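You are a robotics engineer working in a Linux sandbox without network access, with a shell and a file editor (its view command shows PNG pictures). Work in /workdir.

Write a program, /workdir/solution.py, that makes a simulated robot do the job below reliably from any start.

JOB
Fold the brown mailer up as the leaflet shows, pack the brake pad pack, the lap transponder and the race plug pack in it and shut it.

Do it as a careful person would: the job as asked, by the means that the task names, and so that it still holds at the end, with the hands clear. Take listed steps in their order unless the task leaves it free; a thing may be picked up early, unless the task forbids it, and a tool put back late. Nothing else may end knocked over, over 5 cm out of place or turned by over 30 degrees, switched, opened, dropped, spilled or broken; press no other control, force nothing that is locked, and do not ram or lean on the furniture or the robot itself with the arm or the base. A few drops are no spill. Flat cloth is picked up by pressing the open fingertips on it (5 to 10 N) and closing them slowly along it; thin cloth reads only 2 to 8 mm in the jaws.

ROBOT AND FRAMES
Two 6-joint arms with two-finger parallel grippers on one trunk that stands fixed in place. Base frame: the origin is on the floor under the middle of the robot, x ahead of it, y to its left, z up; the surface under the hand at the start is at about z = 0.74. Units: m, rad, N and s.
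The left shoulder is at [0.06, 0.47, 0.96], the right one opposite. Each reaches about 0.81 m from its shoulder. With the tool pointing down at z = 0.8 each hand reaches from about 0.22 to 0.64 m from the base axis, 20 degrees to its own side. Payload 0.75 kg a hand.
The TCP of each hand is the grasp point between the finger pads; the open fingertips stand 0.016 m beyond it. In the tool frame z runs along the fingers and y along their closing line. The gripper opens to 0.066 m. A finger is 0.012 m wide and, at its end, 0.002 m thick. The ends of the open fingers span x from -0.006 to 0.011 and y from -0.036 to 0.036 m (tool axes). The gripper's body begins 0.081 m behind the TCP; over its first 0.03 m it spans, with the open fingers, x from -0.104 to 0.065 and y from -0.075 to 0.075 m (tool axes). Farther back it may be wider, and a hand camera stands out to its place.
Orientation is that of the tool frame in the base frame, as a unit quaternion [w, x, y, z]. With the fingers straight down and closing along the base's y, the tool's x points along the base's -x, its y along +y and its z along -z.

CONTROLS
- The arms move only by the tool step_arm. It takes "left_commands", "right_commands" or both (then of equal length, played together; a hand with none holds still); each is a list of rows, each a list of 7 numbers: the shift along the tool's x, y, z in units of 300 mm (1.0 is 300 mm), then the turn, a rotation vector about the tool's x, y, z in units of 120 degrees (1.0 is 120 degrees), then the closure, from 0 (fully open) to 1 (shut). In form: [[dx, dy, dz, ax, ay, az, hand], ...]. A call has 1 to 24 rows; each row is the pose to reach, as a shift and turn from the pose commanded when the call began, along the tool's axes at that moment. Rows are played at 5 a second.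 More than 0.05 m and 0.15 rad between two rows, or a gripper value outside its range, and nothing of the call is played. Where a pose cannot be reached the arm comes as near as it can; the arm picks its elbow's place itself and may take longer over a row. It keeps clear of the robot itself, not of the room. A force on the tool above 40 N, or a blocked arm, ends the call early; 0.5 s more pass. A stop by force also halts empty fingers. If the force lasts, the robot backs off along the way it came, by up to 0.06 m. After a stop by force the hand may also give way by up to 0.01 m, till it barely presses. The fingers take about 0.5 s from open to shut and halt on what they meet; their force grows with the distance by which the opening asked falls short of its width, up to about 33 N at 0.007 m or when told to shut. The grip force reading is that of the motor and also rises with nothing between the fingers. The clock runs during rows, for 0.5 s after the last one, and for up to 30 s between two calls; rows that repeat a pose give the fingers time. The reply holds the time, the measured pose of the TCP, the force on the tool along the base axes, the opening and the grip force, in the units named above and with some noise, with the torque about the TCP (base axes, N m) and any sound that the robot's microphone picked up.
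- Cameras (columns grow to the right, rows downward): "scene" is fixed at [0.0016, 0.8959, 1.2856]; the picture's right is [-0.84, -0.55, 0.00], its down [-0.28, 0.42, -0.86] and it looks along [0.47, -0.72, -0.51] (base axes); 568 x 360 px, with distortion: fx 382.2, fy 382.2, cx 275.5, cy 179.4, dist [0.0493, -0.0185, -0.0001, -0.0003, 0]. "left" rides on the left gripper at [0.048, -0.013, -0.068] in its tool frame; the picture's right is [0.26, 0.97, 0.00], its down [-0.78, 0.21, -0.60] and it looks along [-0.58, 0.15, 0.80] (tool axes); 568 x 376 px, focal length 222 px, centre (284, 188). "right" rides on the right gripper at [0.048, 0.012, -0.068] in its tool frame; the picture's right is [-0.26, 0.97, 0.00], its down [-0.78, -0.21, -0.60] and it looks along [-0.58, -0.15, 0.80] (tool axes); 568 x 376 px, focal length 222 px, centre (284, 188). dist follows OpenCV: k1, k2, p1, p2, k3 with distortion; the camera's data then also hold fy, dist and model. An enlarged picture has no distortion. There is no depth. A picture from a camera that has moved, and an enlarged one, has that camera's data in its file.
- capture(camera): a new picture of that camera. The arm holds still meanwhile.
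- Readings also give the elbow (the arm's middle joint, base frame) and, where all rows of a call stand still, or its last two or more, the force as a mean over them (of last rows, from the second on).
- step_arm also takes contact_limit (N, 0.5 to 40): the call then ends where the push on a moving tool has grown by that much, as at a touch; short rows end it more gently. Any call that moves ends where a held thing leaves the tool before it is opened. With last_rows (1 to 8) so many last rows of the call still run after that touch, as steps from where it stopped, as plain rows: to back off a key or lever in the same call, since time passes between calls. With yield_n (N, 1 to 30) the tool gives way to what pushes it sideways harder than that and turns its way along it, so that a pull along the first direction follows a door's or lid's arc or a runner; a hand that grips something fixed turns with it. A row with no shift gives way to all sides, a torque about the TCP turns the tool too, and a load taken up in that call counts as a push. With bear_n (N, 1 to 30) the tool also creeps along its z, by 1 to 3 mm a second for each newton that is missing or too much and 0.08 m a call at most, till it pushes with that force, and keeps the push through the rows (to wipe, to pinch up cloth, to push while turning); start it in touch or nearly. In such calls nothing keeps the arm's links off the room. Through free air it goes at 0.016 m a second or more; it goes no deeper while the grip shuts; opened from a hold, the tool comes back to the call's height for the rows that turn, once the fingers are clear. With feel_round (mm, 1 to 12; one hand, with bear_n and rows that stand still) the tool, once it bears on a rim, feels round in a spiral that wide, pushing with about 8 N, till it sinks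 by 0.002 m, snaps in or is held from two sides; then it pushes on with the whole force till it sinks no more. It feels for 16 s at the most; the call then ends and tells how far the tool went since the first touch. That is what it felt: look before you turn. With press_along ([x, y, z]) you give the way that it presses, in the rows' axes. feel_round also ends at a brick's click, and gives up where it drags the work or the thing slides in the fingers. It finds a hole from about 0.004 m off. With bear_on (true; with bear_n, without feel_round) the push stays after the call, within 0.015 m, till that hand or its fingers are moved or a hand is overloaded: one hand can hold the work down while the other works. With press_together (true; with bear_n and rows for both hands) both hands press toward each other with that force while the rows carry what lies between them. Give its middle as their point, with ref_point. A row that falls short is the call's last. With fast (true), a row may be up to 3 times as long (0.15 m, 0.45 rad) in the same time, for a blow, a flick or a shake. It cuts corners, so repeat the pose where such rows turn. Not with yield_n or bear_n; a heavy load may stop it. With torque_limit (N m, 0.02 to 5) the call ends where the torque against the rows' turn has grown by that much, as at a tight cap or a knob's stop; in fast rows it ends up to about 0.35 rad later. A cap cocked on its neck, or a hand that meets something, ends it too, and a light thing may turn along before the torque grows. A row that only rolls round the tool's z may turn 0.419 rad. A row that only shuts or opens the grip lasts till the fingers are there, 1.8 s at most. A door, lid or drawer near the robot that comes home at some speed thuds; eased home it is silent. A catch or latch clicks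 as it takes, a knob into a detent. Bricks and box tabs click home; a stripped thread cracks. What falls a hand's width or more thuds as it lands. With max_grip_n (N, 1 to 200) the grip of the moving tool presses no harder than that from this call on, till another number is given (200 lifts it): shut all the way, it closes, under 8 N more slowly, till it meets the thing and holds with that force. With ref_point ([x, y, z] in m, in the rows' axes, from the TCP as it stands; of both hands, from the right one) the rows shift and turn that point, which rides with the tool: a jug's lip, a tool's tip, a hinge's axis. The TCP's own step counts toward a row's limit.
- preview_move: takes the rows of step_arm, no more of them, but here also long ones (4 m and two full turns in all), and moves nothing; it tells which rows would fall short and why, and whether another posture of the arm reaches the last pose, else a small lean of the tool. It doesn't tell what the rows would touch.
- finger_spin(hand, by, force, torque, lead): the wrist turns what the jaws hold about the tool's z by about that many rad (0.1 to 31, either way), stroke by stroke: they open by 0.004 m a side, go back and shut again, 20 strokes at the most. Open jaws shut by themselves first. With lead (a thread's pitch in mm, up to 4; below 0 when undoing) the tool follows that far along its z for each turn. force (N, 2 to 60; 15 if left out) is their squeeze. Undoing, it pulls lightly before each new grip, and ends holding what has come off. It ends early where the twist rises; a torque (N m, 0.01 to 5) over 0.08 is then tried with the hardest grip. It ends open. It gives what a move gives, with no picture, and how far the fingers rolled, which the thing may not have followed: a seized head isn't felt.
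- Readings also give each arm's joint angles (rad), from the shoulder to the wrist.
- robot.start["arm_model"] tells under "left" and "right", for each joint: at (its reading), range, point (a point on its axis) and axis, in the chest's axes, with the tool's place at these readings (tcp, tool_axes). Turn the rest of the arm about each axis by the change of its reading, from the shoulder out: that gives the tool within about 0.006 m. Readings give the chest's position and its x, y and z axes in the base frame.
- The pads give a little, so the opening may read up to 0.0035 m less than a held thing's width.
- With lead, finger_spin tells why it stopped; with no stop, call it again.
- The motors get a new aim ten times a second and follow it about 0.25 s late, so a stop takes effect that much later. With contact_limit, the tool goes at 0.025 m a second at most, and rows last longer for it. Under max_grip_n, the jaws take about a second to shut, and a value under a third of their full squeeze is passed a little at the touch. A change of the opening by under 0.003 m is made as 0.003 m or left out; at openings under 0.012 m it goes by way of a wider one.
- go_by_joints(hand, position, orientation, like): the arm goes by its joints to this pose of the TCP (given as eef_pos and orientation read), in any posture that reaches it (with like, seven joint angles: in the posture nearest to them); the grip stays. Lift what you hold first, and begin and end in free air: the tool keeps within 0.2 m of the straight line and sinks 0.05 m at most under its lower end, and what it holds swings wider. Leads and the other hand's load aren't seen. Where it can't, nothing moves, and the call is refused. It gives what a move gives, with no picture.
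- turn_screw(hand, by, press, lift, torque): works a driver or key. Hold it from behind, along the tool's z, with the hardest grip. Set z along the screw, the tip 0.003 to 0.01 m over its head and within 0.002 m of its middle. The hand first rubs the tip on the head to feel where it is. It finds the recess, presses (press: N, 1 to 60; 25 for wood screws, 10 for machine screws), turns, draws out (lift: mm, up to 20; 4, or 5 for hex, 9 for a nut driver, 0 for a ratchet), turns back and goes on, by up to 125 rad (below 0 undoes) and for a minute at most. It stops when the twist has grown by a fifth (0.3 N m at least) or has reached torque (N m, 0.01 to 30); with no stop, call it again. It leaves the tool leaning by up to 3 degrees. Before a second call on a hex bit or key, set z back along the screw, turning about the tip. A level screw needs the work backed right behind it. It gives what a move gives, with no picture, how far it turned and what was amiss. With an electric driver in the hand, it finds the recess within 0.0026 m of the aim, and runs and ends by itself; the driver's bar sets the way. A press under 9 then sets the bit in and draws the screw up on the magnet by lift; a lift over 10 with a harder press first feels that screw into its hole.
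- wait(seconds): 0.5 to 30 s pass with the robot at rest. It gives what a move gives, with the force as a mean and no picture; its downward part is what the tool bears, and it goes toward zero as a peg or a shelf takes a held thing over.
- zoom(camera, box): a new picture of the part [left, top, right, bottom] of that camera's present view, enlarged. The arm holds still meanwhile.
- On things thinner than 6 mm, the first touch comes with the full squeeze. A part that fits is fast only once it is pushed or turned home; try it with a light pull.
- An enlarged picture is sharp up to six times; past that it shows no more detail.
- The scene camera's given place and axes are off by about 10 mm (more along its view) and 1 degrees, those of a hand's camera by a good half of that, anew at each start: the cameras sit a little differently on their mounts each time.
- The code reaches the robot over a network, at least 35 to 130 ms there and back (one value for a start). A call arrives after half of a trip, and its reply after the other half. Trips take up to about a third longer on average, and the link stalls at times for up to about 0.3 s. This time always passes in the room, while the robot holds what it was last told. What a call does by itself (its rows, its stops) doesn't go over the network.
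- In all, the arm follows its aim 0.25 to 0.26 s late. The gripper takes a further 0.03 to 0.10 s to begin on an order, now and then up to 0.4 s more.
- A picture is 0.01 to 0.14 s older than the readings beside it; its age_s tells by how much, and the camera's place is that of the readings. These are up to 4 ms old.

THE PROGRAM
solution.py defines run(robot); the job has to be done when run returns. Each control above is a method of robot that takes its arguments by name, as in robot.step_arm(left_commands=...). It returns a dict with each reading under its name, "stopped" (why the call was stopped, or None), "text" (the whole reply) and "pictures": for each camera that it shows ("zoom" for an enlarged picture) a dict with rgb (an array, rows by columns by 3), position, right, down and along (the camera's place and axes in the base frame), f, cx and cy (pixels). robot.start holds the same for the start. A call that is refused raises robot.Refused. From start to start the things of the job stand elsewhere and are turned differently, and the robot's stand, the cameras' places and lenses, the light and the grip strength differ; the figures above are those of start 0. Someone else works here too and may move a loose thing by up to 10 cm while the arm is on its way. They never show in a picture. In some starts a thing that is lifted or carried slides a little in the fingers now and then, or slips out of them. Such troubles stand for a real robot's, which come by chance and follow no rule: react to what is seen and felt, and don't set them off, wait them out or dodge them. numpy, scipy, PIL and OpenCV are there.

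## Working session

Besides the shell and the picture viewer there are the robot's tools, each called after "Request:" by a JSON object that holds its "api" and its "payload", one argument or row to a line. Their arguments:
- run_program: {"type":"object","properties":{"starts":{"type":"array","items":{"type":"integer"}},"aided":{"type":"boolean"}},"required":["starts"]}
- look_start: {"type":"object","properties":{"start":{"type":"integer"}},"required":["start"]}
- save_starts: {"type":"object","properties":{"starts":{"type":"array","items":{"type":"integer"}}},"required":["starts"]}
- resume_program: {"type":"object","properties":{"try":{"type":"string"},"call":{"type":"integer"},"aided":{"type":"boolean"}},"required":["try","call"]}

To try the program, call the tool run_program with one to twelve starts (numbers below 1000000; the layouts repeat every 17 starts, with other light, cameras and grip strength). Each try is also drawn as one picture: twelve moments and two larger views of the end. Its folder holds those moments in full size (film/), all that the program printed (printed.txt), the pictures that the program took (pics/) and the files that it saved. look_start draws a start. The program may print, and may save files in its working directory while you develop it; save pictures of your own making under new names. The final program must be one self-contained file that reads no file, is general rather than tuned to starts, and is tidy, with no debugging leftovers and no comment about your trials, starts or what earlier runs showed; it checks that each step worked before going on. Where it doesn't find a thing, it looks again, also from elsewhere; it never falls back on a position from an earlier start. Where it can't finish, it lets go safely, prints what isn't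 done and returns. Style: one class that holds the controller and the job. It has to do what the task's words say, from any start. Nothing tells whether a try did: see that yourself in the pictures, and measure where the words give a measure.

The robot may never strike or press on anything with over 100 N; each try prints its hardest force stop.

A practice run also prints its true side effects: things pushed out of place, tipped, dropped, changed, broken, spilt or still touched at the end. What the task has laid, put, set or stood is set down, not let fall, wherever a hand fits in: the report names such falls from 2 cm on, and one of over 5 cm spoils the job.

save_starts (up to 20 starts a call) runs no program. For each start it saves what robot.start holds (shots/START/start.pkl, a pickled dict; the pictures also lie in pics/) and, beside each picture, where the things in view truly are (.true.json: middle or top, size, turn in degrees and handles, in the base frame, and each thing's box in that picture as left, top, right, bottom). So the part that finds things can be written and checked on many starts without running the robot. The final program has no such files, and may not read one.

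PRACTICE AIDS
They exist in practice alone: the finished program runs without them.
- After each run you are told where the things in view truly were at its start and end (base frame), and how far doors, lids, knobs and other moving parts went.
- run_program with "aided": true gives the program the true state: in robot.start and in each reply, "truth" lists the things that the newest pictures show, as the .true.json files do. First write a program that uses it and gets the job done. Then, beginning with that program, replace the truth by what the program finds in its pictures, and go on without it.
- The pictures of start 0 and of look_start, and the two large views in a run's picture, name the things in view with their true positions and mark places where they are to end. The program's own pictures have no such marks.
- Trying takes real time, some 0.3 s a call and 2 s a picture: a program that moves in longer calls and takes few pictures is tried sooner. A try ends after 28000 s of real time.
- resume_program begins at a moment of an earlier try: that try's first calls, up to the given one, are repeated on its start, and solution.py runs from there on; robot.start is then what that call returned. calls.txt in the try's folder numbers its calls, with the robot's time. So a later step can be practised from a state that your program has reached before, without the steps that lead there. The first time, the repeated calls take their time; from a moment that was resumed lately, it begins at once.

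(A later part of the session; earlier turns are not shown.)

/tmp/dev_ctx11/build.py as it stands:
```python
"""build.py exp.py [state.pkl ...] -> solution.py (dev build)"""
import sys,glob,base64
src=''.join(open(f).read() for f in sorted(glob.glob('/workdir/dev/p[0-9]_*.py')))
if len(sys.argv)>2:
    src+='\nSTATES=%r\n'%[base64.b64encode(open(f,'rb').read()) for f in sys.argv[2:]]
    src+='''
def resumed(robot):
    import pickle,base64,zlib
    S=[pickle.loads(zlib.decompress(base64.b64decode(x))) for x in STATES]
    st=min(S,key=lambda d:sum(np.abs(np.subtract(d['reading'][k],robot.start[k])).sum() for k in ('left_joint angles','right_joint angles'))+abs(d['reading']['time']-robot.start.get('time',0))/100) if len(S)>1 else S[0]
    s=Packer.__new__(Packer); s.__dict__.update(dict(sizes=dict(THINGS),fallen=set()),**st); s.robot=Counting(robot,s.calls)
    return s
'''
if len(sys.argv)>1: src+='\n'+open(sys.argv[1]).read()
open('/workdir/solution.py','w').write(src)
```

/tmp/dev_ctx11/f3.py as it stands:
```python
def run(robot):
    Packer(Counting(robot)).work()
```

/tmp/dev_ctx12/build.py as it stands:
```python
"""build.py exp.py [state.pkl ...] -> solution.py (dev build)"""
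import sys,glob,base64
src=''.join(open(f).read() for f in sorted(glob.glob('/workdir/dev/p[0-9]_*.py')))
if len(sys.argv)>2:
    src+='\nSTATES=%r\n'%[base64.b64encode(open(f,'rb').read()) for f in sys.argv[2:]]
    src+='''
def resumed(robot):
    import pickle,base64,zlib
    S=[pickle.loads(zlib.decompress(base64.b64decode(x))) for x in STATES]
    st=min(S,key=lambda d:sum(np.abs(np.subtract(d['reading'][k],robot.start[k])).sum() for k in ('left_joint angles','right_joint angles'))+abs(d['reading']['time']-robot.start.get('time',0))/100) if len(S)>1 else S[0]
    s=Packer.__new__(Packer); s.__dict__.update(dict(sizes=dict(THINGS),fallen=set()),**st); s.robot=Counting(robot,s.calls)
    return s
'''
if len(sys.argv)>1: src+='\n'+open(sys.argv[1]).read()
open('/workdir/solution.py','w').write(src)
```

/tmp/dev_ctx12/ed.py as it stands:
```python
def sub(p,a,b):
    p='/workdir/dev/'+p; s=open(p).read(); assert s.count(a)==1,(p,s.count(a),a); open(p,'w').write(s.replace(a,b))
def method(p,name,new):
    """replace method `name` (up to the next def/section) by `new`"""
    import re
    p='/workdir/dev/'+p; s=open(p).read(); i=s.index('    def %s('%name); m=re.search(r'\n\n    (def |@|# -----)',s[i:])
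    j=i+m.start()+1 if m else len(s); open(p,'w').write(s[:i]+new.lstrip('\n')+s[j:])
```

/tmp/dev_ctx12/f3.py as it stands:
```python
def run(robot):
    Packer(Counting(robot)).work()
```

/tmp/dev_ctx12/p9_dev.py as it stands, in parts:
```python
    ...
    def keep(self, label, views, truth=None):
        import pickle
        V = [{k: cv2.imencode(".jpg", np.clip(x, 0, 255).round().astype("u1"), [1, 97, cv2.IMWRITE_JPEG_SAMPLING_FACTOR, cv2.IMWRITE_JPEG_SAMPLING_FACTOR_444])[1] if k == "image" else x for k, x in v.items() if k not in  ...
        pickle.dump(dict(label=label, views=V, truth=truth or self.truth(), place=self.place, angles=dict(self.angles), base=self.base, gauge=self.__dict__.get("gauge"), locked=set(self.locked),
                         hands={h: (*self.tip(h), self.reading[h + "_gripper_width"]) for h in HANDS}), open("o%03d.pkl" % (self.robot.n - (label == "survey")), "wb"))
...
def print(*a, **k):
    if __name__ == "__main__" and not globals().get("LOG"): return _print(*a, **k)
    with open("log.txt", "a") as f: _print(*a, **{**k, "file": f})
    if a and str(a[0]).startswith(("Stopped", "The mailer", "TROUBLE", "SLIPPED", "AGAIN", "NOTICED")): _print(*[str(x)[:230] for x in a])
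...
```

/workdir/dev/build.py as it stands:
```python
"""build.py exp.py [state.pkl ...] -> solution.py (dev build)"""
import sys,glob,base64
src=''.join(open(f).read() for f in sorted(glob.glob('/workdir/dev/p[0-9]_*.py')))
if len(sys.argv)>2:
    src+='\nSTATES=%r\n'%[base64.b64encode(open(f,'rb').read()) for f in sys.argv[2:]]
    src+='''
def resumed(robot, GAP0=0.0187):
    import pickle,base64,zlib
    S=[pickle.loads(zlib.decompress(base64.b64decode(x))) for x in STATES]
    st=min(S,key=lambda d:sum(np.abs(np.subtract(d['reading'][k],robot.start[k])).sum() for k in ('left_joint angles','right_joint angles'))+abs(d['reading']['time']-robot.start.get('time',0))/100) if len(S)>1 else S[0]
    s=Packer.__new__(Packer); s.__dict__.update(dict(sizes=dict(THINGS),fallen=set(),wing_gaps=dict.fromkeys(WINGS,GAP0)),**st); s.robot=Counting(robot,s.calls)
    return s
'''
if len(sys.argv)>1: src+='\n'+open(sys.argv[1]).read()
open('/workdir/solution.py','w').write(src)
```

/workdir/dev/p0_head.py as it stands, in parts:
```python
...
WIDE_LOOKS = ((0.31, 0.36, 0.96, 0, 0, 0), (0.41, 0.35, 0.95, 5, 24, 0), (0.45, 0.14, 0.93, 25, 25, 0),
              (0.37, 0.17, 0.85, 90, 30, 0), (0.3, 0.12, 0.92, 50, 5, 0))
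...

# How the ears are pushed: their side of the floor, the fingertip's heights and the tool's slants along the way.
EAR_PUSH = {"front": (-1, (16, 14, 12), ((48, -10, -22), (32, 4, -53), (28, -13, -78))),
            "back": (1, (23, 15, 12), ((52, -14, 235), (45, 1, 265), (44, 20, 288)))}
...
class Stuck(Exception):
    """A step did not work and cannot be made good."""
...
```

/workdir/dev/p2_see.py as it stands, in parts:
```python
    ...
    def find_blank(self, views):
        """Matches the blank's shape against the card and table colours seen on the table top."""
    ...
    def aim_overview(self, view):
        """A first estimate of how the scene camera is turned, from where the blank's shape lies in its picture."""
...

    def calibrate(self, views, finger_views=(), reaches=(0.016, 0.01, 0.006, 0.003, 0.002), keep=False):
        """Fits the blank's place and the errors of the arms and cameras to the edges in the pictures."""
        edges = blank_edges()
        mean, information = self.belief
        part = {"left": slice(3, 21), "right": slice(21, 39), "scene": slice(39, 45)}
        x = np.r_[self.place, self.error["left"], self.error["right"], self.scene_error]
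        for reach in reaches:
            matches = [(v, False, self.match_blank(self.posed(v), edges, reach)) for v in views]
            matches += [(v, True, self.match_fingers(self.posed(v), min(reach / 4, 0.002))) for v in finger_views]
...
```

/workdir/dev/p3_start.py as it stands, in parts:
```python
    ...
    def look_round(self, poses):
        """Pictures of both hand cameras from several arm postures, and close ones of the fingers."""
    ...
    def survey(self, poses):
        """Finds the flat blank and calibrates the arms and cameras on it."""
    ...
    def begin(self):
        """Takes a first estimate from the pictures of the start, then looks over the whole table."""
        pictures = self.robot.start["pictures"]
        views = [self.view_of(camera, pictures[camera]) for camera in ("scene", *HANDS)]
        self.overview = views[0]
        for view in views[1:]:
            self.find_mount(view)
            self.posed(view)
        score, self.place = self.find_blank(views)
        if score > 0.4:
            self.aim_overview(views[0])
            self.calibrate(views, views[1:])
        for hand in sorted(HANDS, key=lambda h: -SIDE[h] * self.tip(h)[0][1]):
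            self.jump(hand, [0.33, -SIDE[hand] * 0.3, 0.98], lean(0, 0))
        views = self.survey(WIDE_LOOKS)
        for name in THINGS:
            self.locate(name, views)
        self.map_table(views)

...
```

```bash
cd /workdir && grep -n "calibrate(" dev/p*.py; grep -n "^def blank_edges" -A22 dev/p0_head.py; python3 - <<'E'
exec(open('/workdir/dev/ed.py').read())
sub('p2_see.py',"reaches=(0.016, 0.01, 0.006, 0.003, 0.002)","reaches=(0.045, 0.035, 0.025, 0.016, 0.01, 0.006, 0.003, 0.002)")
E
export OMP_NUM_THREADS=1; for k in 1 1.6 2.2; do timeout 280 python3 dev/t_cal.py $k '07*' 069 | tail -14; done
```

```text
dev/p2_see.py:199:    def calibrate(self, views, finger_views=(), reaches=(0.016, 0.01, 0.006, 0.003, 0.002), keep=False):
dev/p3_start.py:22:            fits = self.calibrate(views, fingers, keep=True)
dev/p3_start.py:41:            self.calibrate(views, views[1:])
dev/p3_start.py:164:        self.calibrate(views)
241:def blank_edges(step=5.0):
242-    """Points along the cut edges of the flat blank's upper face and the directions out of the card there."""
243-    points, out, _ = panel_rims(step)
244-    slot = (np.abs(points[:, 0]) < 0.085) & (np.abs(points[:, 1]) < 0.04)
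245-    cut = slot | (panel_at(points + 0.0025 * out) < 0)
246-    return points[cut], out[cut]
247-
248-
249-@cache
250-def card_edges():
251-    """The rims of both faces of each panel: points, directions outwards, panels, and creases (0 at a cut edge)."""
252-    points, out, owner = (np.concatenate([part, part]) for part in panel_rims(6.0))
253-    points[len(points) // 2:, 2] = 0
254-    beyond = panel_at(points + 0.001 * out)
255-    crease = np.maximum(owner, beyond) * (beyond >= 0) * (beyond != owner)
256-    return points + out * ((crease > 0) * (CARD / 2000 - points[:, 2]))[:, None], out, owner, crease
257-
258-
259-def project(view, points):
260-    """Pixel places and depths of points in a picture."""
261-    d = (points - view["at"]) @ view["axes"]
262-    depth = d[..., 2]
263-    x, y = d[..., 0] / np.maximum(depth, 1e-3), d[..., 1] / np.maximum(depth, 1e-3)

35 runs 51 s
209 (689, 626, 231) (692, 625, 146) [ 0. -1.  0.] tries 1
211 (417, 634, 153) (417, 634, 65) [-1.  1.  0.] tries 1
35 runs 50 s
2048 (557, 614, 246) (556, 611, 149) [-0.  0.  0.] tries 1
3009 (733, 441, 292) (74, 109, 66) [ 26.  71. 105.] tries 1
3011 (521, 549, 266) (525, 547, 231) [-0. -2.  0.] tries 1
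3015 (435, 618, 270) (435, 617, 48) [0. 1. 0.] tries 1
3016 (414, 561, 268) (412, 562, 231) [ 0. -0.  0.] tries 1
3017 (517, 669, 309) (518, 670, 264) [1. 0. 0.] tries 1
204 (754, 378, 305) (80, 241, 68) [ 43. -13.  -8.] tries 1
205 (526, 874, 285) (453, 874, 286) [ 1. -0.  0.] tries 1
206 (529, 503, 266) (530, 506, 35) [ 2. -1. -0.] tries 1
207 (561, 595, 303) (562, 594, 220) [-1. -1.  0.] tries 1
208 (600, 604, 303) (600, 602, 244) [ 2. -4. -0.] tries 1
209 (689, 626, 231) (692, 624, 88) [ 2. -2. -0.] tries 1
211 (417, 634, 153) (417, 634, 60) [-1.  1.  0.] tries 1
35 runs 50 s
```

```bash
cd /workdir && sed -n 122,175p dev/p3_start.py; python3 - <<'E'
exec(open('/workdir/dev/ed.py').read())
sub('p2_see.py',"reaches=(0.045, 0.035, 0.025, 0.016, 0.01, 0.006, 0.003, 0.002)","reaches=NEAR_SEARCH")
sub('p0_head.py',"\n# How the ears are pushed","""# How far from its expected place an edge is looked for, in the rounds of a calibration.
NEAR_SEARCH = (0.016, 0.01, 0.006, 0.003, 0.002)
WIDE_SEARCH = (0.045, 0.035, 0.025, *NEAR_SEARCH)

# How the ears are pushed""")
method('p3_start.py','survey','''    def survey(self, poses, reaches=NEAR_SEARCH):
        """Finds the flat blank and calibrates the arms and cameras on it."""
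        for _ in range(3):
            views, fingers = self.look_round(poses)
            before = self.belief, self.error, self.scene_error
            score, self.place = self.find_blank(views[:-1])
            self.calibrate(views[:-1], fingers, reaches)
            self.aim_overview(views[-1])
            fits = self.calibrate(views, fingers, keep=True)
            print("survey %.2f" % score, " ".join("%d/%.2f" % f for f in fits))
            self.keep("survey", views)
            counts, misses = np.transpose(fits[:len(views)])
            matched = min(counts[:-1:2].sum(), counts[1::2].sum()) > 150 and counts[-1] > 60
            if score > 0.4 and matched and np.sum((counts > 40) & (misses > 1.2)) < 2:
                return views
            self.belief, self.error, self.scene_error = before
            reaches = WIDE_SEARCH[:3] + reaches
        raise Stuck("the flat mailer was not found")
''')
sub('p3_start.py',"self.calibrate(views, views[1:])","self.calibrate(views, views[1:], WIDE_SEARCH)")
sub('p3_start.py',"self.survey(WIDE_LOOKS)","self.survey(WIDE_LOOKS, WIDE_SEARCH)")
E
export OMP_NUM_THREADS=1; for k in 1 1.6 2.2; do timeout 280 python3 dev/t_cal.py $k '07*' 069 | tail -14; done
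```

```text
                return {hand: tracks[:9, point]}
        raise Stuck("the mailer lies out of reach")

    def lies_at(self, goal, within):
        return bool(np.all(np.abs([*(goal - self.place)[:2], wrap(goal[2] - self.place[2])]) < within))

    def slide_to(self, goal, within):
        """Slides the mailer over the table under a fingertip of each hand. It lags behind them, so this takes several goes."""
        axes = {hand: lean(SIDE[hand] * 90, 28) for hand in HANDS}
        for attempt in range(18):
            if self.lies_at(goal, np.multiply(within, max(1, attempt / 8))):
                return
            way = self.way_to(goal)
            if self.make_room(way):
                self.overlook()
                way = self.way_to(goal)
            tracks = {hand: np.c_[track, np.full(len(track), TABLE + CARD / 1000)] - self.toe(axes[hand], 0.012)
                      for hand, track in self.press_tracks(way[:30]).items()}
            for hand in set(HANDS) - set(tracks):
                self.withdraw(hand)
            self.play(free=True, **{h: self.line(h, tips[0] + 0.07 * UP, axes[h], 0.012) for h, tips in tracks.items()})
            travel, rows = {hand: np.linalg.norm(tips[-1] - tips[0]) for hand, tips in tracks.items()}, {}
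            for hand, tips in tracks.items():
                force = 5 + 9 * travel[hand] / max(travel.values())
                slide = [dict(tip=b, push=force * (0.5 * unit(b - a) - UP)) for a, b in zip(tips, tips[1:])]
                down = [dict(tip=tips[0] + 0.008 * UP), dict(tip=tips[0], speed=0.03), dict(push=-force * UP)]
                up = [dict(push=-force * UP), dict(), dict(tip=tips[-1] + 0.07 * UP, speed=0.08)]
                rows[hand] = self.route(hand, down + slide + slide[-1:] + up)
            self.play(**rows)
            self.place = way[len(tips) - 1]
            self.overlook()
            print("slid", list(tracks), len(tips), len(way), (self.place - way[len(tips) - 1]).round(4))
        raise Stuck("the mailer could not be slid into place")

    def overlook(self):
        """Finds the mailer anew from above."""
        if self.angles["back"] > 60:
            self.park(*HANDS)
            self.observe()
            return
        views = self.look_round([(0.37, 0.16, 0.93, 50, 15, 0)])[0]
        self.place = self.find_blank(views)[1]
        self.calibrate(views)
        self.notice_moves(views)

35 runs 64 s
1012 (469, 514, 315) (469, 514, 267) [ 0. -1.  0.] tries 1
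1017 (601, 541, 256) (601, 541, 217) [ 1.  1. -0.] tries 1
35 runs 64 s
1020 (818, 412, 312) (817, 411, 176) [-1.  1.  0.] tries 1
2042 (549, 524, 258) (550, 523, 191) [ 1.  0. -0.] tries 1
2043 (489, 587, 320) (489, 587, 266) [-1. -0.  0.] tries 1
2047 (419, 558, 288) (420, 557, 236) [-0.  2.  0.] tries 1
2048 (557, 614, 246) (555, 611, 182) [-0.  0.  0.] tries 1
3009 (733, 441, 292) (733, 441, 243) [-0. -0.  0.] tries 1
3011 (521, 549, 266) (525, 547, 230) [-0. -2. -0.] tries 1
3016 (414, 561, 268) (412, 562, 232) [ 0. -0.  0.] tries 1
3017 (517, 669, 309) (518, 670, 267) [1. 0. 0.] tries 1
204 (754, 378, 305) (754, 375, 303) [1. 0. 0.] tries 2
205 (526, 874, 285) (462, 874, 285) [ 1. -0.  0.] tries 1
207 (561, 595, 303) (562, 594, 216) [-1. -1.  0.] tries 1
208 (600, 604, 303) (599, 602, 242) [ 2. -4. -0.] tries 1
35 runs 63 s
```

```bash
cd /workdir && python3 dev/build.py dev/f3.py && python3 -c "import ast;ast.parse(open('solution.py').read())"
```

```text
(no output)
```

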